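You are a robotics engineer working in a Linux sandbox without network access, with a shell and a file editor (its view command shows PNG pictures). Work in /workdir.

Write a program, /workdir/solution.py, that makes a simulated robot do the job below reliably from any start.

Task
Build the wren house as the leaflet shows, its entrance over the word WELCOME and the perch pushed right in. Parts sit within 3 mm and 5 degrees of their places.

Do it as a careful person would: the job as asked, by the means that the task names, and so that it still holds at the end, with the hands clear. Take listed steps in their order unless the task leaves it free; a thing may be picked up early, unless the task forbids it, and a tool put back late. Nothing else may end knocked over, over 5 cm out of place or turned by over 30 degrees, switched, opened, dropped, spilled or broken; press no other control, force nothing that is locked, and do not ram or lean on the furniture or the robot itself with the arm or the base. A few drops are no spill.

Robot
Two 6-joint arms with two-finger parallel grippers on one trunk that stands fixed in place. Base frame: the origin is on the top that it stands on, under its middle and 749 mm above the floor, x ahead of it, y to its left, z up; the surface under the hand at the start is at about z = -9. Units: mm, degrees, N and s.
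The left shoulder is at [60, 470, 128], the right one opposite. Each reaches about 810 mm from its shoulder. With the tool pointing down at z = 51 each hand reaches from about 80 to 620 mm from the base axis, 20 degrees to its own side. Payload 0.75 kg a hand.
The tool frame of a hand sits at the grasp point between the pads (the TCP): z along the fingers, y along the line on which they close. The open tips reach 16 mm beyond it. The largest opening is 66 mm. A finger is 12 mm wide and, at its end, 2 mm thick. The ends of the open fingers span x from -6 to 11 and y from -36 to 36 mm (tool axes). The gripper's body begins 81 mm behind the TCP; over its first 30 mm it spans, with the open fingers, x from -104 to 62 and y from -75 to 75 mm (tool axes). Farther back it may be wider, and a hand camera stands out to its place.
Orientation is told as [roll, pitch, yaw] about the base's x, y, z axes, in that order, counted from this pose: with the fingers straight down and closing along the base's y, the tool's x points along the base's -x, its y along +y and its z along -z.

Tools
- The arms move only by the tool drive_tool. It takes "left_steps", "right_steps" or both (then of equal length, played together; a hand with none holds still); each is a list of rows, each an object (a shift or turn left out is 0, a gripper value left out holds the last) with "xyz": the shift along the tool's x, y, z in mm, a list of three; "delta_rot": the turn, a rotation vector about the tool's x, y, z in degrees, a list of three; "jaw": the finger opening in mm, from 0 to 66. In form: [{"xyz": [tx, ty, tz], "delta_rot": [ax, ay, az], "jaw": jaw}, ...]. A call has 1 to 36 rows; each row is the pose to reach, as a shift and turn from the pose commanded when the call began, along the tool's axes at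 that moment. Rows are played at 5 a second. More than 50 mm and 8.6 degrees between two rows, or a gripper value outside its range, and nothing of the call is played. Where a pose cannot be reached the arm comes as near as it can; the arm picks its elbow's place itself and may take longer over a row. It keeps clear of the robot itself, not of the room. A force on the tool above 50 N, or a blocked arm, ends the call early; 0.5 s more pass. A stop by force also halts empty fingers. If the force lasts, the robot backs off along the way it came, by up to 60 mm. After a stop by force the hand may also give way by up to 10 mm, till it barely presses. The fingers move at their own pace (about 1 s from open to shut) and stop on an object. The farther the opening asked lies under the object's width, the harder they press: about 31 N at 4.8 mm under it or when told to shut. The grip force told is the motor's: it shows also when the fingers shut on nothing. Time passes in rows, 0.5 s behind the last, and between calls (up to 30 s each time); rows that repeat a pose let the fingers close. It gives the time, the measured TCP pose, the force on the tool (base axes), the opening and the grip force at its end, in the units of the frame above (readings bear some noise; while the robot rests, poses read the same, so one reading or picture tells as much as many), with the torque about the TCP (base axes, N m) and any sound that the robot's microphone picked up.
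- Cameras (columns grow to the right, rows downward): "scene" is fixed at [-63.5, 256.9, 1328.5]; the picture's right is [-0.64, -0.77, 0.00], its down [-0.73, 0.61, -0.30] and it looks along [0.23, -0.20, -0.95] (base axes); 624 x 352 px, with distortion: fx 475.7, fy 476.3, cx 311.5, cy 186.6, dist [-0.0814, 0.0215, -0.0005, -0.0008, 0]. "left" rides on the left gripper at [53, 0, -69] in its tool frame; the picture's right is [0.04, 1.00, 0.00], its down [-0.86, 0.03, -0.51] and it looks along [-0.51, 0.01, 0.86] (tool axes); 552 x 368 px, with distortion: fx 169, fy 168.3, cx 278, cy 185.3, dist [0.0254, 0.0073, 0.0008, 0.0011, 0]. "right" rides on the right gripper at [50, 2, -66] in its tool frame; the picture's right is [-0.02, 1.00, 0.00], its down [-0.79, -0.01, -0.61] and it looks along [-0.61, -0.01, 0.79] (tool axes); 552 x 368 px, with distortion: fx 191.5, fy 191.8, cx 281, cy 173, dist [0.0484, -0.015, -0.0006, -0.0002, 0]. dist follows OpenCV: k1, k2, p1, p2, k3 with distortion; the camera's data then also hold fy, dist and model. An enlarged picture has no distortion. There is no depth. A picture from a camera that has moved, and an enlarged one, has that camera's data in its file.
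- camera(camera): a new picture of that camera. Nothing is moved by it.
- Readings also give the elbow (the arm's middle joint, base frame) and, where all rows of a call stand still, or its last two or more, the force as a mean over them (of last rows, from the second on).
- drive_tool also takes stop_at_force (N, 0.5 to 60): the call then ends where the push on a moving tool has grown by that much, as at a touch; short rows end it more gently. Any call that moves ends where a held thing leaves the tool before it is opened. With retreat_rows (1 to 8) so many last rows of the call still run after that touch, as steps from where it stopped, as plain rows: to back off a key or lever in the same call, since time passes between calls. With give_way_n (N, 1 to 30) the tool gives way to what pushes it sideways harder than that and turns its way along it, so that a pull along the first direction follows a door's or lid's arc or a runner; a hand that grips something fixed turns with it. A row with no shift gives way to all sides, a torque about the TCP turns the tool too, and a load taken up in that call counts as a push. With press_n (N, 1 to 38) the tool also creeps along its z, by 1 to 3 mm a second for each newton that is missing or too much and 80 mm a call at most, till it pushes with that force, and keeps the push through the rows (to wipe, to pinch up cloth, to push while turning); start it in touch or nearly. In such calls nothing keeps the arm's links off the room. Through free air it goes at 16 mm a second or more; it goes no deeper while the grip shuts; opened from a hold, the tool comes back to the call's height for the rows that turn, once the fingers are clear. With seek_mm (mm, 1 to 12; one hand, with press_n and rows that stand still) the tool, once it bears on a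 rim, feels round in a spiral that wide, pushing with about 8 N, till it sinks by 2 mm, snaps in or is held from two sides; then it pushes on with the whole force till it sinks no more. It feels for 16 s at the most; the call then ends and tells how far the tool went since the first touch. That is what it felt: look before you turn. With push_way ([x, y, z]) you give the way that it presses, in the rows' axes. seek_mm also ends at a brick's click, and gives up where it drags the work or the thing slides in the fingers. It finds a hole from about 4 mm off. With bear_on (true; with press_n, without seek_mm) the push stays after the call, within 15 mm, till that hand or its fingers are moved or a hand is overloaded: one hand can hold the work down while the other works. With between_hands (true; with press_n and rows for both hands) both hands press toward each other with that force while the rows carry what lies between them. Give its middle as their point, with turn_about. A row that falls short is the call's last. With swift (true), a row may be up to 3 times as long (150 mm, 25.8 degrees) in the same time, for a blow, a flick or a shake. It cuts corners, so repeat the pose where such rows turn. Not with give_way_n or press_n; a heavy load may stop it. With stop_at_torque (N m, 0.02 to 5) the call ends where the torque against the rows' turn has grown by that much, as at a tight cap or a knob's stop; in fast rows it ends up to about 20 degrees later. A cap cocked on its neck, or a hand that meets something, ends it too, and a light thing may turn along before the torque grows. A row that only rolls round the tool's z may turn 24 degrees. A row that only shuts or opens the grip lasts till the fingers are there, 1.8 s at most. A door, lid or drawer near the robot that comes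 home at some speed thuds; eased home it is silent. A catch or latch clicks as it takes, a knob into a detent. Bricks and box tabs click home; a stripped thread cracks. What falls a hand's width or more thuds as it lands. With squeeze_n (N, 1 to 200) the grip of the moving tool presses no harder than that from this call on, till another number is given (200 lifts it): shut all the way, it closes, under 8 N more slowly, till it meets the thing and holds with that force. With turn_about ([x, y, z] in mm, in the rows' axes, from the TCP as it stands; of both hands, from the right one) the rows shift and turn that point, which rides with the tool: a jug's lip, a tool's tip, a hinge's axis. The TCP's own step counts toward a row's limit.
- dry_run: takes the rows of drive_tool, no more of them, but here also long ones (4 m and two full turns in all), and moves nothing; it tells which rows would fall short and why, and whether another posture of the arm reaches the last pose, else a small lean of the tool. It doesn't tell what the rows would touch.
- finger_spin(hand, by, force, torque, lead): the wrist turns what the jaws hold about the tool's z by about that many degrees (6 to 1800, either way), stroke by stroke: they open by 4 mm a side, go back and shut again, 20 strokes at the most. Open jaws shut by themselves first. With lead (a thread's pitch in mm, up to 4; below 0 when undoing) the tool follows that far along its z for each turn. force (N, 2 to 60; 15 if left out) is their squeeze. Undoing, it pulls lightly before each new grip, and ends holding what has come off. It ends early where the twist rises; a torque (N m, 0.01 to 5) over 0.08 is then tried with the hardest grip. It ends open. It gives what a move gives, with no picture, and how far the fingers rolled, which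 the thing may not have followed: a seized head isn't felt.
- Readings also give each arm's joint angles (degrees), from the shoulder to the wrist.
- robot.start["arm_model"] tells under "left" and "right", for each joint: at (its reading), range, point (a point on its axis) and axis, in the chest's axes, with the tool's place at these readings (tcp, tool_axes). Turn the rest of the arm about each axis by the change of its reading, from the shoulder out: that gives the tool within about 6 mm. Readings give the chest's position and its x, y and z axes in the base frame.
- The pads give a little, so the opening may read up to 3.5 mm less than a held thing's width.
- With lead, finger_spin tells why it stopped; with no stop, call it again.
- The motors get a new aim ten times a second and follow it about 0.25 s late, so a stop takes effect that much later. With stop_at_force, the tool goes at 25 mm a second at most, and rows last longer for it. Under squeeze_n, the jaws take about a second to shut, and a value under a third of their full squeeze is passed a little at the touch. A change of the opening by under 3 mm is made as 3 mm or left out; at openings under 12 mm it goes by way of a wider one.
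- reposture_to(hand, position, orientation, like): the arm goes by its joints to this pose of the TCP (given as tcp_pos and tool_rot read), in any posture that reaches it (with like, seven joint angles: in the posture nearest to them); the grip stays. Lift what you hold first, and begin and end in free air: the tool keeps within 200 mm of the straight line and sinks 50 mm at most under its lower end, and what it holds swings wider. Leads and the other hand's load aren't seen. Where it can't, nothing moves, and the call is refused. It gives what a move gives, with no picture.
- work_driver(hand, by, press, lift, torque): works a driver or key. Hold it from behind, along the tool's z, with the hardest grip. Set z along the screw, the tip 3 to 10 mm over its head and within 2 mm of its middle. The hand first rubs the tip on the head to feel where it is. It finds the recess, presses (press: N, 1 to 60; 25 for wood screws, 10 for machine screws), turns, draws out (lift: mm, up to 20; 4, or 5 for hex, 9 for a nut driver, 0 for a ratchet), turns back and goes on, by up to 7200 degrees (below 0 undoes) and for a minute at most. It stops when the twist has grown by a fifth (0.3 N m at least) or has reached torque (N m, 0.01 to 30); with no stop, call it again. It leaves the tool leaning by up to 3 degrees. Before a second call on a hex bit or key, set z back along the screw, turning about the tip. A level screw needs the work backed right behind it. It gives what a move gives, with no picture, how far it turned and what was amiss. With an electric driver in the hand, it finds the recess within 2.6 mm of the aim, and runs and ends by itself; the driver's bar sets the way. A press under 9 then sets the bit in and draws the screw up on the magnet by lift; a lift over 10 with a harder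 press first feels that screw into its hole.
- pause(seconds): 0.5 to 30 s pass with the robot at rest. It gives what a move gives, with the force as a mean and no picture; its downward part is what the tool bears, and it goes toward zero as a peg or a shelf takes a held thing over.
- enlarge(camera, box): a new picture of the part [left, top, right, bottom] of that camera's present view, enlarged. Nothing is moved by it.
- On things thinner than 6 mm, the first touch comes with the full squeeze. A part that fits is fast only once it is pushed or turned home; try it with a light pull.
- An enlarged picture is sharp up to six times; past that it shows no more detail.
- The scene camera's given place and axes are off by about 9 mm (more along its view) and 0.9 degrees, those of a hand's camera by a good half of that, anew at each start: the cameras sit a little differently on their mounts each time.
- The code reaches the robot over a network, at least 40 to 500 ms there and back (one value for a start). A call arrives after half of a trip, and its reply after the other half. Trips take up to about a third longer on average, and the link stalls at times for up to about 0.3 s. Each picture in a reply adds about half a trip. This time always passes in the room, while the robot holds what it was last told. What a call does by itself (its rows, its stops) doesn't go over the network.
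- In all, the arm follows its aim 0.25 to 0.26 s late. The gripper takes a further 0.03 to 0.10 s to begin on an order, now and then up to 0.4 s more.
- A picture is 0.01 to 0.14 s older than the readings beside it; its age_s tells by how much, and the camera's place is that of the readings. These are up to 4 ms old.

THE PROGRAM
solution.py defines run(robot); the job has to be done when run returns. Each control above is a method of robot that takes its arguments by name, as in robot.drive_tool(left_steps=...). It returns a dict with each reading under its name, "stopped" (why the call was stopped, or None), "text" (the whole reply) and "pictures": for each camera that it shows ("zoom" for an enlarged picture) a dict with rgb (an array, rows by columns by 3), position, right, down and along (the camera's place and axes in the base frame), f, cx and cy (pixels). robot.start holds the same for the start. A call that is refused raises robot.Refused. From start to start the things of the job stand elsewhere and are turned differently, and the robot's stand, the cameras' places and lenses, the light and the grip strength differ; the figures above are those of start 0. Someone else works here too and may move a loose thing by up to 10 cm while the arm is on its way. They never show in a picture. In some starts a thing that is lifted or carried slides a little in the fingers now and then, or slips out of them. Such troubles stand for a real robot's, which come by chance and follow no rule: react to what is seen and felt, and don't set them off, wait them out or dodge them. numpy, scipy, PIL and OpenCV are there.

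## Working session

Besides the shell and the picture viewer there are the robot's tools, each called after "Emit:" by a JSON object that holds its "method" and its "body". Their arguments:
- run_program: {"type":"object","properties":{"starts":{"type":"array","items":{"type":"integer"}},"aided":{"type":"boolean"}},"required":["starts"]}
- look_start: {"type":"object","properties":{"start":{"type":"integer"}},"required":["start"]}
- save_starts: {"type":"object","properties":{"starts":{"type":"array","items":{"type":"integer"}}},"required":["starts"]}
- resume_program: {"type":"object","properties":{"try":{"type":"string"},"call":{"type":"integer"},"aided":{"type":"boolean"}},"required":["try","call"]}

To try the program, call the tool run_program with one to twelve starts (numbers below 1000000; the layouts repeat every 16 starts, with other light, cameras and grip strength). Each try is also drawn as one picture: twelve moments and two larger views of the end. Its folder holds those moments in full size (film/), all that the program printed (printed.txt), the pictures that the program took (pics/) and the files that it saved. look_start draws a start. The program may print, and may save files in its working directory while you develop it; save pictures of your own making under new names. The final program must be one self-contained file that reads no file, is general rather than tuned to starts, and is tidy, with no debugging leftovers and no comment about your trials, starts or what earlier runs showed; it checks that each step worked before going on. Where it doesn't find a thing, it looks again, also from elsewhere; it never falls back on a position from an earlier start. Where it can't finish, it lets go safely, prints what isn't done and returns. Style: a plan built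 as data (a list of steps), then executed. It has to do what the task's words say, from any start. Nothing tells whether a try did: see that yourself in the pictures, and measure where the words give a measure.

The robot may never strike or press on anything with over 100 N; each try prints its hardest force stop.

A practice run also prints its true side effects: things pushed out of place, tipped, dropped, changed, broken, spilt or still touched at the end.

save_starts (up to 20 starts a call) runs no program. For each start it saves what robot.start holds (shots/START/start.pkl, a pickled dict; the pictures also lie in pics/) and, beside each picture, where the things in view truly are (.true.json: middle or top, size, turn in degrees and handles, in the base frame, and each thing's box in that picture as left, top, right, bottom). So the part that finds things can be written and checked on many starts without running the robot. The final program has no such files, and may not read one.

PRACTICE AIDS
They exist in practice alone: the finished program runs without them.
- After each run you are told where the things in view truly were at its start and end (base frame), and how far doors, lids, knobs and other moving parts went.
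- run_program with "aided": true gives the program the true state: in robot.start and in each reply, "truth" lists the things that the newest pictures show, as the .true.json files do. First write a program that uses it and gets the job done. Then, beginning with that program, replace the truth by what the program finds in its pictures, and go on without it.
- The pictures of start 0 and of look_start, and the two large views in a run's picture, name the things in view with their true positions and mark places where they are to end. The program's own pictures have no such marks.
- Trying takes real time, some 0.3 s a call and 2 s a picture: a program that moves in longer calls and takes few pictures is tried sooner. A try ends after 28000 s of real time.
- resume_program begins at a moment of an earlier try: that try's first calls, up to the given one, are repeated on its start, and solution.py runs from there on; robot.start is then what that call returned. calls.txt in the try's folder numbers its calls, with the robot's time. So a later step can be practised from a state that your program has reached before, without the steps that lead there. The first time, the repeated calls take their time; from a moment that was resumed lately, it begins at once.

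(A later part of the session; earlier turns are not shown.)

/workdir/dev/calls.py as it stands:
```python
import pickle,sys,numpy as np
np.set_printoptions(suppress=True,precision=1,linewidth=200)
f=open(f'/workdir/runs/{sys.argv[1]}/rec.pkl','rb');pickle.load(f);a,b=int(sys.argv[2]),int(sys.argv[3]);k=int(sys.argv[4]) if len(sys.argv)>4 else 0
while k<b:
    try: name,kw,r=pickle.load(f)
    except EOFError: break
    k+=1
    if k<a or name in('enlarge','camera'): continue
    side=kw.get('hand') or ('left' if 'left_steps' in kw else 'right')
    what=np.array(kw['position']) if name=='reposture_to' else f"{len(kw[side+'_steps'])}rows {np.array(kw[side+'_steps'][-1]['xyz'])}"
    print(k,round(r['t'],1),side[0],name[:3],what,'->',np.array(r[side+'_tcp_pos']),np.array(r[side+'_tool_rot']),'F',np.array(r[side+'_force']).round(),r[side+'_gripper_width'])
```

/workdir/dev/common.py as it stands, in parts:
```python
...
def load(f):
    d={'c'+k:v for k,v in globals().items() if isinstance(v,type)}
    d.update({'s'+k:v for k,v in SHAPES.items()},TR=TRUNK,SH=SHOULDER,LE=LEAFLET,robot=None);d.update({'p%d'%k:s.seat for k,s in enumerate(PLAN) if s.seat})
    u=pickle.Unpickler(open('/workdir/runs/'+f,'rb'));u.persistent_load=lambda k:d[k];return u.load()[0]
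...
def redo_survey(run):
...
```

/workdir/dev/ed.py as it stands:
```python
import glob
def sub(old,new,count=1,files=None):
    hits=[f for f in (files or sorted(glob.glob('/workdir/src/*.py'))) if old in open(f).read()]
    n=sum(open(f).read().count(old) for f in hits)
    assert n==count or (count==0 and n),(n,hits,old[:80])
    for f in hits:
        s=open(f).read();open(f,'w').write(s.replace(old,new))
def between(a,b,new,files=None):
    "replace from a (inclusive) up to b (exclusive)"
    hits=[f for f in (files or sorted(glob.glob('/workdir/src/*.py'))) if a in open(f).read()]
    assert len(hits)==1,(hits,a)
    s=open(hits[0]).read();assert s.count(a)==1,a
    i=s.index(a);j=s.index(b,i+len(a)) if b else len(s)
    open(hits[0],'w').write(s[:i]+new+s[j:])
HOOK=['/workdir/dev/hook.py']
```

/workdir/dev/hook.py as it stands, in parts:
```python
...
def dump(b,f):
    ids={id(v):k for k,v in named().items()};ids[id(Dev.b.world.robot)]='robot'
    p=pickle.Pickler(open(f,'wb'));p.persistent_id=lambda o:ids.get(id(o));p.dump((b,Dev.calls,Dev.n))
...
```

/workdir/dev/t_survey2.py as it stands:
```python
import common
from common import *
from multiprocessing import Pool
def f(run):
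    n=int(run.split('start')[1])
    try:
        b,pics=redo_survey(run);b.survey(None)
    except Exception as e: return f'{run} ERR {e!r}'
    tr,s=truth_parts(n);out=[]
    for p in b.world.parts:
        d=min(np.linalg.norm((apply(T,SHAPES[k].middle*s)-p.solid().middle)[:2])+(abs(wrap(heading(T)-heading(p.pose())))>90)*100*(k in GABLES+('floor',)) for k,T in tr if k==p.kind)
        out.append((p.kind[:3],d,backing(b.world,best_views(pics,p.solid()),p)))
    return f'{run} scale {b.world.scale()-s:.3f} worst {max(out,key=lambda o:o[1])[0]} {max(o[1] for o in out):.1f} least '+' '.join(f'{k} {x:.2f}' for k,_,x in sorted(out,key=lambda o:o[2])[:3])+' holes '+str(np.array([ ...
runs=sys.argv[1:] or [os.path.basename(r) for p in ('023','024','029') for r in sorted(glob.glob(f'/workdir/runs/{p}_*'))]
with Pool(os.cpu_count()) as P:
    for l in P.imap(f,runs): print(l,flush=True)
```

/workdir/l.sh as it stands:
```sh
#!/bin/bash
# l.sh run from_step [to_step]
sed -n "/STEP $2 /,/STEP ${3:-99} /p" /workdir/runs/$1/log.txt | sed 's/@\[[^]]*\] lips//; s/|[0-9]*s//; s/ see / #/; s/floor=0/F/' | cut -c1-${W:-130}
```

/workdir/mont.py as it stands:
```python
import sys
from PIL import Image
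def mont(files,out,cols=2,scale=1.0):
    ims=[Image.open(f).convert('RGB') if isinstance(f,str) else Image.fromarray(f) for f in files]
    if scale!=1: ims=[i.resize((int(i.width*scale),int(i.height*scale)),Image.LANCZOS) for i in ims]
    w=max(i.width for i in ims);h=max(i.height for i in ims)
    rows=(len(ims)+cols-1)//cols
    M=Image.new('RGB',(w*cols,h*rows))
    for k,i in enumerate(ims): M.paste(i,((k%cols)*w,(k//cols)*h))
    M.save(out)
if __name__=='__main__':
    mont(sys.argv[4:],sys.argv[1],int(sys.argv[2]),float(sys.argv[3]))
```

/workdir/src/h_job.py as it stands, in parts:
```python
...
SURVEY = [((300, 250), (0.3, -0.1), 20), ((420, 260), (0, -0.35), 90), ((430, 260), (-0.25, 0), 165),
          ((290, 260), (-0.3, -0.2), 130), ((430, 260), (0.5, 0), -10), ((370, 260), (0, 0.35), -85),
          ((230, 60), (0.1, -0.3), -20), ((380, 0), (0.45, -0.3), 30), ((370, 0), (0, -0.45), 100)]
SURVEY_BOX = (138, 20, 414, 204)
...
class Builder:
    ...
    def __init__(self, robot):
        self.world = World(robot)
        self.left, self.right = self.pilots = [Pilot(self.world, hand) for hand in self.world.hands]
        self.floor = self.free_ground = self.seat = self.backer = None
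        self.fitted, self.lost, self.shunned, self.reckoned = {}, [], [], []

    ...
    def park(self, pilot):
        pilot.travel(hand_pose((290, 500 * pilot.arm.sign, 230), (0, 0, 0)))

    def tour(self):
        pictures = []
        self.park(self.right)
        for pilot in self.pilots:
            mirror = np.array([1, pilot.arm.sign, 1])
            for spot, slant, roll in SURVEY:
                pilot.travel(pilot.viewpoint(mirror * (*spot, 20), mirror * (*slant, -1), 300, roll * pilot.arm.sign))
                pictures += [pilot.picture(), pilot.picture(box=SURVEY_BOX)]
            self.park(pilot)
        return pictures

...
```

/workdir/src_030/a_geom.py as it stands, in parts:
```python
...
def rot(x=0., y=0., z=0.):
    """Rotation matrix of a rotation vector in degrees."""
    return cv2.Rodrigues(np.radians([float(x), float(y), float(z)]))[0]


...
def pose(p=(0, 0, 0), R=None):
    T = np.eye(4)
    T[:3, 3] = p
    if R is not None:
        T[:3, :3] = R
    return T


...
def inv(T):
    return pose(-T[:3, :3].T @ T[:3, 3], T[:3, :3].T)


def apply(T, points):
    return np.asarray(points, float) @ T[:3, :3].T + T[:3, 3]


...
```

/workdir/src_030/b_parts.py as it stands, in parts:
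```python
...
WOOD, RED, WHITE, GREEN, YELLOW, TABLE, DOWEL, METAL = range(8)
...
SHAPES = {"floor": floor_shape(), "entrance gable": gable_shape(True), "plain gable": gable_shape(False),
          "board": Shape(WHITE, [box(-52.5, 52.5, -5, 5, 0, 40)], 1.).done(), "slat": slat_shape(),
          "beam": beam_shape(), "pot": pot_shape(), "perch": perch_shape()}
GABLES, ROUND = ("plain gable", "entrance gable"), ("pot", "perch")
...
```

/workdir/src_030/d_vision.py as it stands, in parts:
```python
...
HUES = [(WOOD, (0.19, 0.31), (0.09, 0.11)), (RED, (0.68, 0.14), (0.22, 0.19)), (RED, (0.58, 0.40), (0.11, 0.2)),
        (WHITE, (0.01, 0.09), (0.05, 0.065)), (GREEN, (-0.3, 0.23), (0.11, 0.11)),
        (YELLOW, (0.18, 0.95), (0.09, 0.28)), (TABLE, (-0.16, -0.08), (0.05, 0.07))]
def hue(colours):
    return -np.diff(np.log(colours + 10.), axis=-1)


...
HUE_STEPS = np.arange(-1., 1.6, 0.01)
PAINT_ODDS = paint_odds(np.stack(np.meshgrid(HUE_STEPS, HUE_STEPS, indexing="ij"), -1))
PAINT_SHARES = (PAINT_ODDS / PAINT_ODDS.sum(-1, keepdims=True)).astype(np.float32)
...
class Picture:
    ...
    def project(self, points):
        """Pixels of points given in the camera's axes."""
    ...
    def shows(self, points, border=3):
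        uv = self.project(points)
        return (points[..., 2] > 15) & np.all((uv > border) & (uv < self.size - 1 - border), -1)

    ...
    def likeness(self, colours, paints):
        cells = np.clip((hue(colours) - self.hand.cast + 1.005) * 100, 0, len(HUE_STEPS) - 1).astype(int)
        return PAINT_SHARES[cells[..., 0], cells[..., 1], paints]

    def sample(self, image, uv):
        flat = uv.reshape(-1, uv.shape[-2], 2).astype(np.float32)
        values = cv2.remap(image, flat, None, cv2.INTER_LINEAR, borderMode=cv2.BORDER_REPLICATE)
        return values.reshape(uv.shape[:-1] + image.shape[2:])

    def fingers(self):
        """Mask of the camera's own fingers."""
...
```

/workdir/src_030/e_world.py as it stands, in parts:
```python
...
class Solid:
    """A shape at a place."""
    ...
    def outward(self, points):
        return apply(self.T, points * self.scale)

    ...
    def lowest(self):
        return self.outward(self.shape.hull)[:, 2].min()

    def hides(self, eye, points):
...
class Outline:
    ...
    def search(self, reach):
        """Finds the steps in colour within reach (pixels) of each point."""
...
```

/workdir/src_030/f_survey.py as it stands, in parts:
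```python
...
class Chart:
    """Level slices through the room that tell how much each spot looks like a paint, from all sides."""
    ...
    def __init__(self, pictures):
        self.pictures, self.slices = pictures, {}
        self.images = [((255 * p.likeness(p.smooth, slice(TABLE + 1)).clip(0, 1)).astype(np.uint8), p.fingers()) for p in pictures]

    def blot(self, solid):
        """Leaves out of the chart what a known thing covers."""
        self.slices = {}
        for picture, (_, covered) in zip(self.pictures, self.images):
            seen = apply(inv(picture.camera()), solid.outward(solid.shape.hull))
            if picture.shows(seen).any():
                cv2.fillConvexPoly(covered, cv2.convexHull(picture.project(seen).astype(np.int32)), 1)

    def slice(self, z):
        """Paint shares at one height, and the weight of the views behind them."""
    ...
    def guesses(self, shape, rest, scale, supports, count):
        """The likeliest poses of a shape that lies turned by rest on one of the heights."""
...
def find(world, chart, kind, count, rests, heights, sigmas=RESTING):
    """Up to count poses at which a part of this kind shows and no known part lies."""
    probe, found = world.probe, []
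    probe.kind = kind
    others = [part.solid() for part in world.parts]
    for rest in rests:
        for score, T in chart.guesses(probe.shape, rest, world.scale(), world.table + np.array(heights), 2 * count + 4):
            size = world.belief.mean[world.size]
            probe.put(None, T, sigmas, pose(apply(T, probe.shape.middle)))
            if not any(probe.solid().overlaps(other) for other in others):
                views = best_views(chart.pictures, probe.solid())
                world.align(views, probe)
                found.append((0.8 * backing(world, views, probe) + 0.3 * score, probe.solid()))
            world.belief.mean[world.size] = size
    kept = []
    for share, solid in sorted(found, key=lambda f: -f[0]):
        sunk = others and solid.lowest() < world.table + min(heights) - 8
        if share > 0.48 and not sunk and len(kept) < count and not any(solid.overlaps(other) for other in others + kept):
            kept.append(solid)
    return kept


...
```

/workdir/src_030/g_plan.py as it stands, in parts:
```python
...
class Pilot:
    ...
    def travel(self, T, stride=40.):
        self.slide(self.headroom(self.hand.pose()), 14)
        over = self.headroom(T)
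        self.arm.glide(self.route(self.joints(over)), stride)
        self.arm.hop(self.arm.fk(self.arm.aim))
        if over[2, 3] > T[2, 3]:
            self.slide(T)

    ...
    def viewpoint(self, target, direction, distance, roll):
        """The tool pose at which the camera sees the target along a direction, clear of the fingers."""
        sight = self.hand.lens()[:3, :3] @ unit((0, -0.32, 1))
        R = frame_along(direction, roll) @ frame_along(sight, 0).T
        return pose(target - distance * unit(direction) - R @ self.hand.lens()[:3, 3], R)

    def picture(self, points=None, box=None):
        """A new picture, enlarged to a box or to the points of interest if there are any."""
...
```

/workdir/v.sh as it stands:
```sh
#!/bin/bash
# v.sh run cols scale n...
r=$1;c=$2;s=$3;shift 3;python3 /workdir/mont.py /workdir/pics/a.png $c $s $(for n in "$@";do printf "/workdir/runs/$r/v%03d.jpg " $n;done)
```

```bash
cd /workdir/dev; cat > t_col.py <<'E'
from common import *
SP={'board':[(x,0,40) for x in range(-40,41,10)],'beam':[(x,0,30) for x in (-70,-50,-30,30,50,70)],'slat':[(0,y,9) for y in (-30,0,30)],
 'floor':[(x,y,0) for x in (-55,0,55) for y in (-20,20,50)],'plain gable':[(x,k*8,z) for x in (-35,35) for k in (-1,1) for z in (60,85)],'pot':[(9.5*np.cos(a),9.5*np.sin(a),36) for a in range(6)],'perch':[(0,-6,z) for z in (-35,-25,-15,-6)]}
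D={}
for f in sorted(glob.glob('cache/0*.pkl')):
    run=os.path.basename(f)[:-4];c=pickle.load(open(f,'rb'));b,pics=redo_survey(run);b.world.belief.mean=c['cal'][0]
    sol=[(k,Solid(SHAPES[k],T,c['s'])) for k,T in c['parts']];rows=[]
    fl=[s for k,s in sol if k=='floor'][0];tz=fl.lowest()
    for i,(p,cam) in enumerate(zip(pics,c['cams'])):
        d=defaultdict(list);fm=p.fingers()
        pts=[(k,s.outward(np.array(SP[k],float))) for k,s in sol if k in SP]
        pts+=[('bside',s.outward(np.array([(x,y,31) for x in (-30,0,30) for y in (-5,5)],float))) for k,s in sol if k=='board']
        pts+=[('table',np.array([(x,y,tz) for x in (110,130) for y in range(-100,101,50)]+[(x,y,tz) for x in (250,350,450) for y in (-500,490)],float))]
        for k,P in pts:
            seen=apply(inv(cam),P);uv=p.project(seen);ok=p.shows(seen)&(p.sample(fm,uv)==0)
            for _,s in sol: ok&=~s.hides(cam[:3,3],P)
            if i%2 or k in('table','floor','slat'): d[k]+=list(p.sample(p.smooth,uv)[ok&(np.linalg.norm(seen,axis=1)<450)])
        r={k:np.median(v,0) for k,v in d.items() if len(v)>=3};r['mean']=p.smooth[fm==0].mean(0);r['all']=p.smooth.mean((0,1));r['cast']=c['casts'][i];rows.append(r)
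    D[run]=rows
pickle.dump(D,open('cache/col.pkl','wb'))
E
python3 t_col.py; cat > t_col2.py <<'E'
from common import *
D=pickle.load(open('cache/col.pkl','rb'))
for run,rows in D.items():
    s=run[-7:].replace('start','')[-3:].rjust(3)
    for k in ('board','bside','beam','table','floor'):
        v=np.array([hue(r[k])-r['cast'] for r in rows if k in r]);s+=f' {k[:3]} {np.round(100*v.mean(0)).astype(int)}±{np.round(100*v.std(0)).astype(int)}'.replace('  ',' ').replace('[ ','[')
        if k!='bside': s+=' %.1f'%np.mean([r[k].min()/r['mean'].mean() for r in rows if k in r])
    print(s)
E
python3 t_col2.py
```

```text
 _0 boa [-9 17]±[2 2] 1.4 bsi [-11 16]±[2 1] bea [-5 18]±[0 0] 1.7 tab [-21 -9]±[4 5] 0.7 flo [28 38]±[4 9] 0.8
 _1 boa [6 3]±[1 5] 1.6 bsi [8 10]±[1 1] bea [4 12]±[0 0] 1.6 tab [-18 -8]±[1 2] 0.9 flo [31 42]±[2 4] 0.6
 11 boa [-1 19]±[1 0] 1.4 bsi [3 26]±[3 5] bea [-1 18]±[0 0] 1.6 tab [-15 -12]±[2 3] 1.0 flo [32 39]±[2 4] 0.6
 _4 boa [8 7]±[2 2] 1.4 bsi [11 10]±[1 2] bea [0 7]±[0 0] 1.5 tab [-17 -11]±[3 1] 1.0 flo [35 31]±[4 4] 0.6
 _2 boa [1 1]±[4 2] 1.4 bsi [2 0]±[4 3] bea [-6 0]±[0 0] 1.9 tab [-17 -11]±[3 5] 1.0 flo [26 43]±[2 8] 0.7
 _3 boa [2 6]±[2 2] 1.5 bsi [5 8]±[6 7] bea [6 4]±[0 1] 1.6 tab [-16 -7]±[2 2] 0.9 flo [39 28]±[4 7] 0.6
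 _5 boa [8 11]±[3 2] 1.4 bsi [9 10]±[6 6] bea [5 5]±[0 0] 1.5 tab [-14 -10]±[5 2] 0.9 flo [33 24]±[7 6] 0.7
 _6 boa [-2 9]±[1 0] 1.8 bsi [1 11]±[2 3] bea [-3 6]±[1 2] 1.7 tab [-17 -10]±[1 2] 0.9 flo [36 40]±[2 4] 0.7
 _8 boa [2 0]±[1 1] 1.7 bsi [7 4]±[2 4] bea [2 -2]±[1 0] 1.8 tab [-15 -8]±[2 4] 0.9 flo [38 31]±[4 10] 0.6
 _9 boa [1 13]±[1 1] 1.4 bsi [1 12]±[3 4] bea [-2 4]±[2 1] 1.9 tab [-19 -7]±[2 2] 0.9 flo [30 41]±[2 9] 0.6
 10 boa [4 4]±[2 0] 1.7 bsi [9 8]±[3 4] bea [1 2]±[1 3] 1.8 tab [-17 -13]±[2 3] 0.9 flo [31 27]±[5 6] 0.8
 12 boa [-3 5]±[1 1] 1.3 bsi [-1 6]±[2 5] bea [-3 10]±[1 1] 1.6 tab [-15 -9]±[1 2] 0.9 flo [27 29]±[2 5] 0.7
 13 boa [0 21]±[0 1] 1.4 bsi [2 22]±[1 3] bea [-7 24]±[1 3] 1.5 tab [-20 -9]±[7 4] 0.9 flo [34 62]±[6 11] 0.5
 14 boa [-4 10]±[1 1] 1.5 bsi [-4 9]±[2 2] bea [-5 5]±[1 2] 1.9 tab [-16 -12]±[3 4] 1.0 flo [25 42]±[3 5] 0.7
 15 boa [-2 19]±[1 1] 1.4 bsi [0 21]±[2 3] bea [-2 2]±[0 0] 1.5 tab [-18 -7]±[1 4] 0.9 flo [32 32]±[2 5] 0.7
 18 boa [-3 10]±[0 1] 1.6 bsi [-3 11]±[2 4] bea [0 11]±[0 0] 1.9 tab [-17 -16]±[2 4] 1.0 flo [34 46]±[3 5] 0.6
 20 boa [-8 5]±[0 4] 1.4 bsi [1 17]±[2 3] bea [-1 3]±[0 1] 1.5 tab [-18 -9]±[3 2] 1.0 flo [27 45]±[3 5] 0.5
 _7 boa [3 17]±[1 1] 1.4 bsi [5 19]±[2 2] bea [0 3]±[0 3] 1.6 tab [-16 -8]±[2 5] 0.9 flo [25 45]±[2 7] 0.8
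 30 boa [-3 1]±[2 3] 1.4 bsi [2 21]±[2 2] bea [-3 5]±[2 3] 1.5 tab [-14 -6]±[5 2] 1.1 flo [30 34]±[5 4] 0.7
 32 boa [8 7]±[1 2] 1.2 bsi [7 6]±[4 4] bea [6 6]±[0 1] 1.7 tab [-17 -9]±[2 2] 1.0 flo [35 27]±[8 8] 0.8
 33 boa [2 5]±[2 4] 1.7 bsi [0 11]±[2 5] bea [-5 6]±[0 0] 1.7 tab [-23 -6]±[5 3] 0.9 flo [37 44]±[2 5] 0.6
 35 boa [-3 18]±[1 2] 1.4 bsi [-3 18]±[2 3] bea [-1 14]±[0 0] 1.7 tab [-17 -9]±[2 4] 0.8 flo [39 30]±[2 3] 0.8
 37 boa [13 1]±[2 4] 1.4 bsi [9 0]±[8 11] bea [5 -13]±[0 0] 1.8 tab [-18 -9]±[2 6] 0.9 flo [34 42]±[8 8] 0.6
 38 boa [17 -4]±[0 0] 1.5 bsi [16 -3]±[4 4] bea [8 0]±[4 4] 1.7 tab [-15 -11]±[4 5] 0.9 flo [34 32]±[5 8] 0.7
 40 boa [9 9]±[4 2] 1.4 bsi [13 11]±[8 6] bea [12 1]±[0 0] 1.7 tab [-17 -9]±[5 2] 1.0 flo [37 39]±[6 8] 0.7
 57 boa [-6 5]±[0 0] 1.4 bsi [-5 3]±[2 3] bea [-6 17]±[1 0] 1.4 tab [-16 -5]±[4 2] 1.0 flo [34 59]±[4 7] 0.5
 59 boa [6 14]±[0 0] 1.6 bsi [8 18]±[2 4] bea [4 7]±[1 1] 1.8 tab [-23 -12]±[3 2] 0.8 flo [40 29]±[2 7] 0.7
 61 boa [2 22]±[2 1] 1.5 bsi [8 25]±[2 5] bea [5 14]±[2 2] 1.3 tab [-16 -9]±[2 3] 0.9 flo [43 36]±[4 4] 0.7
```

```bash
cd /workdir/dev; cat > t_col2.py <<'E'
from common import *
D=pickle.load(open('cache/col.pkl','rb'))
def share(h,p):
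    c=np.clip((h+1.005)*100,0,259).astype(int);return PAINT_SHARES[c[...,0],c[...,1],p]
for k,p in (('board',WHITE),('bside',WHITE),('beam',WHITE),('slat',GREEN),('plain gable',RED),('pot',RED),('perch',YELLOW),('floor',WOOD),('table',TABLE)):
    V=[np.array([hue(r[k])-r['cast'] for r in rows if k in r]) for rows in D.values()];V=[v for v in V if len(v)]
    M=np.array([v.mean(0) for v in V]);print(k,len(V),M.mean(0),M.std(0),'corr %.2f'%np.corrcoef(M.T)[0,1],'within',np.mean([v.std(0) for v in V],0),'least shares',np.sort([share(v,p).mean() for v in V])[:5])
E
python3 t_col2.py
```

```text
board 28 [0.02 0.09] [0.06 0.07] corr -0.33 within [0.01 0.02] least shares [0.18 0.4  0.41 0.56 0.58]
bside 28 [0.04 0.12] [0.06 0.08] corr -0.26 within [0.03 0.04] least shares [0.21 0.25 0.29 0.33 0.34]
beam 28 [0.   0.07] [0.05 0.07] corr -0.42 within [0.01 0.01] least shares [0.31 0.48 0.63 0.63 0.72]
slat 28 [-0.38  0.24] [0.06 0.05] corr -0.43 within [0.06 0.07] least shares [0.85 0.9  0.92 0.95 0.95]
plain gable 28 [0.76 0.21] [0.11 0.21] corr 0.14 within [0.16 0.09] least shares [0.93 0.98 0.99 0.99 0.99]
pot 28 [0.58 0.38] [0.09 0.18] corr -0.36 within [0.03 0.05] least shares [0.71 0.73 0.88 0.97 0.97]
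perch 28 [0.16 1.04] [0.08 0.34] corr 0.02 within [0.01 0.09] least shares [0.77 0.85 0.87 0.91 0.91]
floor 28 [0.33 0.38] [0.05 0.09] corr -0.21 within [0.04 0.06] least shares [1. 1. 1. 1. 1.]
table 28 [-0.17 -0.09] [0.02 0.02] corr -0.04 within [0.03 0.03] least shares [0.83 0.85 0.88 0.9  0.96]
```

```bash
cd /workdir/dev; cat > t_white.py <<'E'
import common
from common import *
from multiprocessing import Pool
H=np.stack(np.meshgrid(HUE_STEPS,HUE_STEPS,indexing='ij'),-1)
def table(sp,wt,mid=(0.02,0.09)):
    o=wt*(1+(((H-mid)/sp)**2).sum(-1)/8)**-5/np.sqrt(np.prod(sp));return (o/(o+PAINT_ODDS.sum(-1)-PAINT_ODDS[...,WHITE])).astype(np.float32)
T0=PAINT_SHARES[...,WHITE].copy();T1=table((0.08,0.09),2.5);T2=table((0.08,0.09),1.3)
def bright(p,lo,hi): return np.clip((p.smooth.min(-1)/p.smooth[p.fingers()==0].mean()-lo)/(hi-lo),0,1)
V={'old':(T0,lambda p:1),'broad':(T2,lambda p:1),'b2.5':(T1,lambda p:bright(p,0.5,1.4)),'b1.3':(T2,lambda p:bright(p,0.5,1.3)),'hi':(T1,lambda p:bright(p,0.6,1.7)**.7)}
def f(fn):
    run=os.path.basename(fn)[:-4];c=pickle.load(open(fn,'rb'));b,pics=redo_survey(run);b.world.belief.mean=c['cal'][0]
    for p,cam,ca in zip(pics,c['cams'],c['casts']): p.camera=lambda cam=cam:cam;p.hand.cast=ca
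    sol=[(k,Solid(SHAPES[k],T,c['s'])) for k,T in c['parts']];tz=[s for k,s in sol if k=='floor'][0].lowest();out=[]
    for name,(T,br) in V.items():
        PAINT_SHARES[...,WHITE]=T;ch=Chart(pics)
        for p,(im,_) in zip(pics,ch.images): im[...,WHITE]=im[...,WHITE]*br(p)
        for k,s in sol:
            if k in GABLES+('slat','floor'): ch.blot(s)
        r=[]
        for kind in ('board','beam'):
            G=ch.guesses(SHAPES[kind],rot(),c['s'],tz+np.array((1,8)),16);sc=[];rk=[]
            for k,s in sol:
                if k==kind:
                    m=[i for i,(x,Tg) in enumerate(G) if np.linalg.norm((Tg-s.T)[:2,3])<12];sc.append(G[m[0]][0] if m else 0);rk.append(m[0] if m else 99)
            r+=[min(sc),max(rk)+1]
        out.append(r)
    return run,out
with Pool(2) as P: R=P.map(f,sorted(glob.glob('cache/0*.pkl')),1)
A=np.array([o for _,o in R])
for i,n in enumerate(V): print(n,'board',np.sort(A[:,i,0])[:6],np.sort(A[:,i,1])[-6:],'beam',np.sort(A[:,i,2])[:6],np.sort(A[:,i,3])[-6:],R[A[:,i,0].argmin()][0],R[A[:,i,2].argmin()][0])
E
time python3 t_white.py
```

```text
old board [0.   0.   0.25 0.27 0.31 0.35] [  4.   7.   8.   9. 100. 100.] beam [0.24 0.25 0.27 0.37 0.39 0.42] [2. 4. 5. 5. 6. 7.] 030_start38 030_start37
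broad board [0.39 0.44 0.44 0.45 0.47 0.47] [4. 4. 4. 4. 4. 4.] beam [0.31 0.31 0.36 0.37 0.38 0.39] [4. 4. 5. 5. 6. 6.] 030_start40 030_start37
b2.5 board [0.37 0.38 0.42 0.46 0.48 0.49] [4. 4. 4. 4. 4. 6.] beam [0.45 0.45 0.45 0.46 0.5  0.55] [1. 1. 1. 1. 2. 4.] 024_start5 029_start14
b1.3 board [0.37 0.37 0.38 0.4  0.43 0.44] [4. 4. 4. 5. 5. 6.] beam [0.4  0.41 0.41 0.43 0.48 0.5 ] [1. 1. 1. 1. 2. 5.] 030_start37 030_start37
hi board [0.26 0.26 0.3  0.32 0.33 0.34] [5. 6. 6. 6. 7. 7.] beam [0.34 0.38 0.4  0.42 0.44 0.45] [1. 1. 1. 1. 1. 2.] 030_start37 030_start57
real	3m22.880s
user	6m27.216s
sys	0m3.181s
```

```bash
cd /workdir/dev; cat > e4.py <<'E'
from ed import *
sub('''        (WHITE, (0.01, 0.09), (0.05, 0.065)), (GREEN,''','''        (WHITE, (0.01, 0.09), (0.06, 0.07)), (WHITE, (0.03, 0.07), (0.09, 0.1)), (GREEN,''')
sub('''        self.images = [((255 * p.likeness(p.smooth, slice(TABLE + 1)).clip(0, 1)).astype(np.uint8), p.fingers()) for p in pictures]
''','''        self.images = [(picture.paints(), picture.fingers()) for picture in pictures]
''')
sub('''    def sample(self, image, uv):''','''    def paints(self):
        """How much each pixel looks like each paint, from 0 to 255. White has to be bright as well."""
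        shares = self.likeness(self.smooth, slice(TABLE + 1))
        shares[..., WHITE] *= np.minimum(self.smooth.min(-1) / self.smooth[self.fingers() == 0].mean() - 0.25, 1)
        return (255 * shares.clip(0, 1)).astype(np.uint8)

    def sample(self, image, uv):''')
sub("2 * count + 4","2 * count + 7")
sub('''        pictures = []
        self.park(self.right)
        for pilot in self.pilots:
            mirror = np.array([1, pilot.arm.sign, 1])
            for spot, slant, roll in SURVEY:
                pilot.travel(pilot.viewpoint(mirror * (*spot, 20), mirror * (*slant, -1), 300, roll * pilot.arm.sign))
                pictures += [pilot.picture(), pilot.picture(box=SURVEY_BOX)]
''','''        """Pictures of the whole work top, each time from somewhat other places."""
        pictures, change = [], 35 * bool(self.tours) * rot(z=137.5 * self.tours)[0]
        self.tours += 1
        self.park(self.right)
        for pilot in self.pilots:
            mirror = np.array([1, pilot.arm.sign, 1])
            for spot, slant, roll in SURVEY:
                with suppress(Trouble):
                    pilot.travel(pilot.viewpoint(mirror * (change + (*spot, 20)), mirror * (*slant, -1), 300, roll * pilot.arm.sign))
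                    pictures += [pilot.picture(), pilot.picture(box=SURVEY_BOX)]
''')
sub("self.fitted, self.lost, self.shunned, self.reckoned = {}, [], [], []","self.fitted, self.lost, self.shunned, self.reckoned, self.tours = {}, [], [], [], 0")
E
python3 e4.py; sed -i "s/('023','024','029')/('023','024','029','030')/; s/+' holes '+str(.*/+f' leaf {b.world.fixtures[3].T[:2,3].round()} {heading(b.world.fixtures[3].T):.0f} site {b.floor_site()[:2,3]}'/" t_survey2.py; (python3 t_survey2.py > /tmp/sv.txt 2>&1 &); cd ..; W=220 ./l.sh 030_start40 6 8 | sed 's/ d\[.*//' | cut -c1-120 | awk 'NR<22 || NR>75' | uniq | head -70
```

```text
433 STEP 6 first upper side board real 662 cpu 80
433 grasp left 1.0 jaw 30 tip [ 0.   0.  25.7] z [ 0.  0. -1.] q [-73.  28.  76.   3.  74.  13.]
437 #57 board=0.95 @[262. 197.9 -2.8 95.3]
440 #58 board=0.91 @[261.9 197.8 -2.8 95.3]
442 #59 board=0.84 @[262. 197.7 -2.8 95.3]
444 grip 8.4
451 #60 F.89 board=0.76  [2.4 1.9 74.9] [2.4 2.9 74.4] ang [0.6 0.3 0.6]
454 #61 F.89 board=0.77  [1. 4.6 59.8] [1. 4.7 60.5] ang [-0.1 -0.4 0.1]
460 #62 F.88 board=0.75  [0.8 3.8 56. ] [0.8 4. 56.3] ang [-0.2 -0.2 0.1]
464 #63 F.88 board=0.76  [0.6 4. 55.7] [0.6 4.3 56.3] ang [-0.2 -0.3 0.2]
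468 #64 F.87 board=0.76  [0.6 3.9 45.9] [0.6 4.1 46.3] ang [-0.4 -0.2 0.1]
471 #65 F.85 board=0.77  [-0.9 3.6 45.8] [-0.9 2.4 46. ] ang [-0.1 -0.1 -0.8]
476 #66 WF.84 board=0.73  [-6.3 4.1 45.6] [-6.9 -0.7 36. ] ang [-0.3 5.7 -2.8]
476 enter False
480 #67 WF.84 board=0.77  [-2.1 5.7 66.7] [-2.4 6. 59.9] ang [0.5 4. 0.1]
486 #68 F.85 board=0.80  [0.1 4.1 56.4] [0.1 4.2 56. ] ang [0.1 0.2 0. ]
492 #69 F.85 board=0.83  [-0.6 4.6 57.8] [-0.6 4.6 57.3] ang [0.2 0.3 0.1]
498 #70 F.86 board=0.86  [0.8 4. 56.5] [0.8 4.2 56.4] ang [0.3 0.1 0.1]
501 #71 F.85 board=0.88  [1.2 4.2 47.1] [1.2 4.4 46.9] ang [0.4 0.1 0.2]
504 #72 F.85 board=0.88  [0. 3.8 46.9] [0. 4.5 46.9] ang [0.2 0. 0.4]
508 #73 WWF.62 board=0.86  [-3. 3.7 44.8] [-3.6 0. 34.6] ang [0.6 6. -2.2]
734 #117 F.88 board=0.81  [0.4 4.2 46.2] [0.4 4.3 45.5] ang [0.4 0.4 0.1]
737 #118 F.88 board=0.86  [-1.9 4.4 47. ] [-1.9 2.8 46.5] ang [0.5 0.3 -0.9]
741 #119 F.88 board=0.75  [-2.8 4.3 44.4] [-3.3 1.3 35. ] ang [0. 5.6 -1.8]
741 enter False
745 #120 F.88 board=0.79  [-5.7 7.1 65.4] [-5.8 7.8 61.1] ang [0.1 2.6 0.4]
755 #121 F.87 board=0.82  [1.3 3.9 55.4] [1.3 4.1 56.6] ang [0.2 -0.8 0.1]
759 #122 F.86 board=0.81  [0.8 3.7 55.1] [0.8 4. 56.6] ang [0.3 -0.9 0.2]
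775 #123 F.87 board=0.78  [1.8 3.5 54.9] [1.7 4.2 56.7] ang [-0. -1.1 0.4]
789 #124 F.88 board=0.82  [0.8 3.7 57.1] [0.8 3.8 56.5] ang [-0. 0.4 0.1]
793 #125 F.87 board=0.86  [1.5 3.8 48.6] [1.5 4.1 47.2] ang [-0.1 0.8 0.1]
796 #126 F.86 board=0.85  [1.1 3.1 47.6] [1.1 3.9 47.1] ang [-0. 0.3 0.5]
801 #127 F.86 board=0.86  [-0.8 2.6 44.4] [-0.8 1.7 43.7] ang [0.9 0.4 -0.5]
801 enter False
805 #128 F.87 board=0.82  [0.6 3.7 59.7] [0.6 3. 60.3] ang [-0.3 -0.4 -0.4]
821 #129 WF.87 board=0.84  [0.6 3.5 51.3] [0.6 3.4 52.5] ang [-1. -0.7 -0. ]
825 #130 F.88 board=0.83  [-0.3 3.9 56.1] [-0.3 4. 56.3] ang [-0.1 -0.1 0.1]
828 #131 F.85 board=0.86  [0.6 4.1 45.4] [0.6 3.9 45.8] ang [0.1 -0.2 -0.1]
831 #132 F.86 board=0.85  [0.1 0. 45.9] [0.1 -0.2 45.7] ang [0.2 0.1 -0.1]
834 #133 F.84 board=0.85  [0.9 -0.3 36.9] [0.9 -0.2 38. ] ang [-0.1 -0.6 0.1]
837 #134 WWF.67 board=0.71  [-3.2 0.4 3.3] [-3.2 -0.2 2.4] ang [-0.2 0.5 -0.4]
839 urge 1
841 #135 F.87 board=0.69  [-1.1 -0.3 3.6] [-1.1 -0.2 2.6] ang [-0.4 0.6 0. ]
843 urge 2
845 #136 F.90 board=0.67  [-0.9 -0. -0. ] [-0.9 -0.4 -0.1] ang [-0.3 0.1 -0.2]
850 #137 WWF.85 board=0.68  [-0.9 0.1 -0.2] [-0.9 -0.3 0.3] ang [0.1 -0.3 -0.2]
850 letgo
850 STEP 7 second upper side board real 1280 cpu 130
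850 TROUBLE no hand can take the board as it lies
850 FAILED no hand can take the board as it lies
```

```bash
cd /workdir; ./v.sh 030_start40 1 1 71 72 132
```

```text
(no output)
```

View /workdir/pics/a.png

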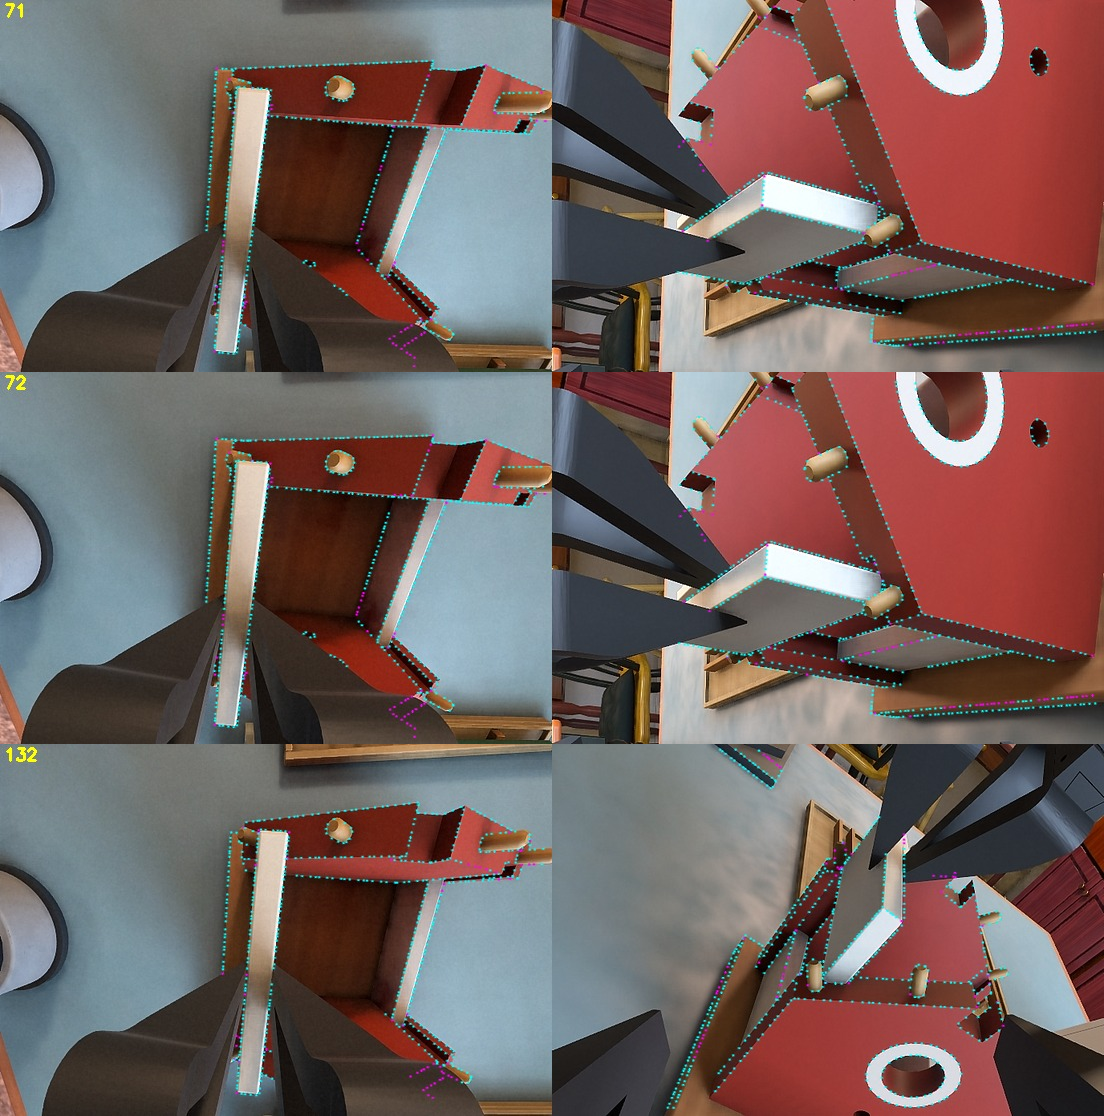

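```bash
cd /workdir/dev; python3 calls.py 030_start40 461 476; python3 calls.py 030_start40 495 508;  python3 calls.py 030_start40 822 835; cd ..; for k in 4 5 6 7; do for r in runs/029_* runs/030_*; do W=200 ./l.sh ${r#runs/} $k $((k+1)) | grep -c "enter False" | tr '\n' ' '; done; echo; done; W=220 ./l.sh 030_start40 6 7 | grep -B3 "enter False" | sed 's/ ang.*//; s/.*board=....//' | tr '\n' '|' | sed 's/[0-9]* enter False|/\n/g'
```

```text
461 588.2 l rep [198.3  -3.1 164.5] -> [198.7  -0.9 155.1] [  3.4  -0.8 -87.3] F [-4. 12. -4.] 8.4
462 589.1 l rep [204.8  -1.  147.5] -> [203.2  -0.7 144.3] [  3.5  -1.2 -87.2] F [ 0. -1.  4.] 8.4
465 590.8 l rep [204.8  -1.3 137.7] -> [203.5  -1.  134.9] [  3.5  -1.3 -87.3] F [-0. -1.  4.] 8.4
466 591.7 l rep [204.5  -1.1 136.2] -> [203.3  -0.6 133.5] [  3.6  -1.3 -87.3] F [ 0. -2.  5.] 8.4
469 594.4 l dri 6rows [-3.4  6.1 -3.8] -> [204.6  -2.8 133.5] [  3.2  -1.4 -88.1] F [-5. 11. -2.] 8.4
472 597.4 l dri 7rows [ 2.4 -0.8 10.9] -> [204.2  -3.6 130.6] [  3.1  -1.6 -88.1] F [-2.  4.  7.] 8.4
473 598.2 l rep [215.2  -0.5 127.3] -> [204.9  -3.4 130.5] [  2.9  -1.7 -88.6] F [-2.  0.  9.] 8.4
474 599.0 l rep [219.5   1.1 125.2] -> [208.7  -2.8 128.2] [  2.9  -1.8 -88.8] F [-3. -1. 11.] 8.4
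495 618.0 l rep [202.9  -4.2 169.5] -> [203.4  -3.  156.8] [  3.7   8.3 -85.4] F [-2.  9. -4.] 8.4
496 618.9 l rep [209.4  -2.1 152.5] -> [208.   -2.2 141.4] [  3.6   8.2 -85.3] F [  3. -12.   4.] 8.4
499 620.7 l rep [209.5  -2.1 142.4] -> [208.   -1.3 131.6] [  3.6   8.3 -85.4] F [  4. -16.   6.] 8.4
502 623.4 l dri 6rows [-2.3  5.9  4.9] -> [208.3  -3.  131.5] [  3.8   8.3 -85.3] F [-6. 13. -1.] 8.4
505 626.5 l dri 8rows [ 0.1 -0.8 10.9] -> [209.8  -3.6 129.3] [  3.8   8.  -86.6] F [-1.  0. 10.] 8.4
506 627.3 l rep [219.6   0.  123.1] -> [210.6  -2.7 124. ] [  3.7   8.1 -87.1] F [-0. -4. 11.] 8.4
822 940.9 l rep [207.3  -4.9 180.2] -> [209.4  -4.3 170.2] [  5.   14.4 -85.2] F [-4. 15. -6.] 8.4
823 941.9 l rep [213.9  -2.7 163.2] -> [213.   -2.9 144.7] [  4.8  15.6 -85.4] F [  7. -24.   3.] 8.4
826 943.6 l rep [214.   -2.2 153.3] -> [213.3  -2.1 134.2] [  4.7  15.7 -85.7] F [  6. -25.   3.] 8.4
829 946.9 l dri 9rows [-4.2  5.7 11.9] -> [217.5  -2.5 134. ] [  4.7  15.4 -85.8] F [-6. 19. -6.] 8.4
832 949.5 l dri 6rows [-1.7 -0.8 10.3] -> [218.2  -1.8 125.5] [  4.9  16.  -85.7] F [ 0. -5.  5.] 8.4
835 954.2 l dri 16rows [-10.5  -6.   39. ] -> [217.9  -5.5  91.2] [  4.9  14.5 -86.2] F [  4. -14.  12.] 8.4
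0 0 0 0 0 0 1 0 0 0 0 0 0 0 0 0 0 0 
0 0 0 0 0 1 1 0 0 0 0 0 0 0 1 0 0 0 
0 0 0 0 0 0 0 0 0 0 0 0 0 0 9 0 0 0 
0 1 0 0 0 0 0 0 0 0 0 0 0 0 0 0 0 0 
  [0.6 3.9 45.9] [0.6 4.1 46.3]|  [-0.9 3.6 45.8] [-0.9 2.4 46. ]|  [-6.3 4.1 45.6] [-6.9 -0.7 36. ]|
--|  [1.2 4.2 47.1] [1.2 4.4 46.9]|  [0. 3.8 46.9] [0. 4.5 46.9]|  [-3. 3.7 44.8] [-3.6 0. 34.6]|
--|  [1.5 3.7 45.9] [1.5 4. 47. ]|  [1.1 3.9 46.5] [1.1 4. 47. ]|  [-0.5 3.8 44.4] [-0.5 2.4 44. ]|
--|  [0. 4.1 46.2] [0. 3.4 46.1]|  [-2.2 3.7 47.5] [-2.2 2.4 47.8]|  [-3.5 3.4 47.5] [-4.1 -0.2 36.7]|
--|  [1.6 4.4 45.7] [1.6 4.6 47.1]|  [1.2 2.6 47.1] [1.2 3. 47.8]|  [1.6 1.9 44.5] [1.6 3.1 47.2]|
--|  [-0.2 3.3 46.7] [-0.2 3.1 46.3]|  [-2.3 2.8 48.2] [-2.4 -0.4 45.2]|  [-5.7 3.1 47.7] [-7.5 0.5 29.5]|
--|  [-0.9 1.5 47.6] [-0.9 2.5 45.4]|  [-3.6 1.4 48. ] [-3.6 -0.4 47.8]|  [-2.5 1. 43.7] [-3.1 -1.1 33.1]|
--|  [0.4 4.2 46.2] [0.4 4.3 45.5]|  [-1.9 4.4 47. ] [-1.9 2.8 46.5]|  [-2.8 4.3 44.4] [-3.3 1.3 35. ]|
--|  [1.5 3.8 48.6] [1.5 4.1 47.2]|  [1.1 3.1 47.6] [1.1 3.9 47.1]|  [-0.8 2.6 44.4] [-0.8 1.7 43.7]|
```

```bash
cd /workdir/dev; cat > t16.py <<'E'
from common import *
import re
b=load('030_start40/state7.pkl')
for p in b.world.parts:
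    if p.kind=='board' and not p.bearer: print(p.pose()[:3])
# y after the sideways push, and the outcome
out=[]
for f in sorted(glob.glob('/workdir/runs/029_*/log.txt')+glob.glob('/workdir/runs/030_*/log.txt')):
    L=[]
    for l in open(f):
        m=re.search(r'board=.... lips \[(.*?)\] \[(.*?)\]',l)
        if m: L.append(np.array([m.group(1).split(),m.group(2).split()],float))
        if 'STEP' in l: step=int(l.split()[2]);L=[]
        if ('enter False' in l or 'letgo' in l) and L:
            h=0 if step<6 else 40
            k=[i for i in range(1,len(L)) if L[i][:,2].mean()<L[i-1][:,2].mean()-6 and 78-h<L[i][:,2].mean()<97-h]
            if k and k[0]+1<len(L): out.append((round(L[k[0]+1][:,1].max(),1),round(L[k[0]+1][0,0]-L[k[0]][0,0],1),'X' if 'enter' in l else 'ok'))
            L=[]
print(' '.join('%.1f/%.1f%s'%o for o in sorted(out)))
E
python3 t16.py; cat /tmp/sv.txt | wc -l; cd ..;  for s in 33 59; do echo == $s; W=220 ./l.sh 030_start$s 8 9 | grep -B3 "enter False\|letgo" | sed 's/ ang.*//; s/.*beam=....//' | tr '\n' '|' | sed 's/[0-9]* enter False|/\n/g'; done
```

```text
[[  1.     0.     0.01 112.82]
 [  0.01  -0.02  -1.   404.65]
 [ -0.     1.    -0.02  -5.51]]

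12
== 33
  [0.1 0.2 18.1] [0. -0.2 17.7]|  [-0. 0.3 18.7] [-0. -0.1 18.3]|  [-0.2 0.3 11.5] [-0.3 -0.3 5.5]|
--|  [-0.1 0.2 17.7] [-0.1 0.5 18.4]|  [0.1 -0.1 19. ] [0.1 0.2 19.7]|  [0.5 -0.2 8.5] [0.5 0.5 11.3]|
--|  [-0.1 -0. 11.5] [-0.1 0.3 11. ]|531 urge 1|  [-0.6 0.6 11.5] [-0.6 0.3 8.4]|
--|549 urge 1|  [-2.4 -0.5 5.9] [-2.5 -0.3 5.2]|  [1.7 -0.9 5.7] [1.7 -0.4 6.9]|
--|578 urge 1|  [0.5 -0.8 0.3] [0.5 -0.4 -0. ]|  [-0.1 -0.7 0.3] [-0.1 -0.4 -0.1]|585 letgo|== 59
  [-0.7 0.8 18.4] [-0.7 0.6 17.6]|  [0.1 0.1 19.1] [0.1 -0.3 18.2]|  [0. 0.2 11.6] [-0.3 -0.1 2.8]|
--|  [-0.3 -0.2 19. ] [-0.3 -0.2 19.8]|  [0.3 -0.4 5.1] [0.2 -0.5 6.6]|  [-0.1 -0.4 4.5] [-0.2 -0.3 0. ]|
  [0.2 0.5 23.2] [0.1 0.3 22.5]|  [0.2 0.3 20. ] [0.2 -0.1 19.8]|  [0.3 0.1 15.1] [-0.1 0. 5.6]|
--|  [-0.7 0.1 19.2] [-0.7 0.1 19.7]|  [-0.3 -0. 19.5] [-0.3 -0. 20.2]|  [-0.6 0.3 11.2] [-0.7 0.3 5.8]|
--|  [0.4 0.5 19.1] [0.4 0.6 20.5]|  [0.5 0.2 19.3] [0.5 0.6 19.7]|  [3.2 -0.2 5.9] [2.7 0.4 16.9]|
--|  [1.3 -0.4 5. ] [1.3 -0.5 5. ]|606 urge 1|  [2. -0.5 5. ] [2. -0.5 5.1]|
  [0.2 -0.5 22.5] [0.2 -0.1 21.3]|  [-0.6 1. 19.1] [-0.6 0.7 19.3]|  [0.8 0.9 15.4] [0.7 0.6 11.1]|
--|  [0.8 -0.2 19.3] [0.8 -0.2 19.5]|  [0.9 0.1 7.9] [0.9 0.1 8.5]|  [2. -0.2 4.9] [2. -0.4 5.1]|
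--|  [0.5 -0.4 7.3] [0.5 -0.1 6.9]|  [0.8 -0.1 0.8] [0.8 0.1 0.1]|  [0.7 -0.3 0.1] [0.7 0.1 -0.2]|729 letgo|
```

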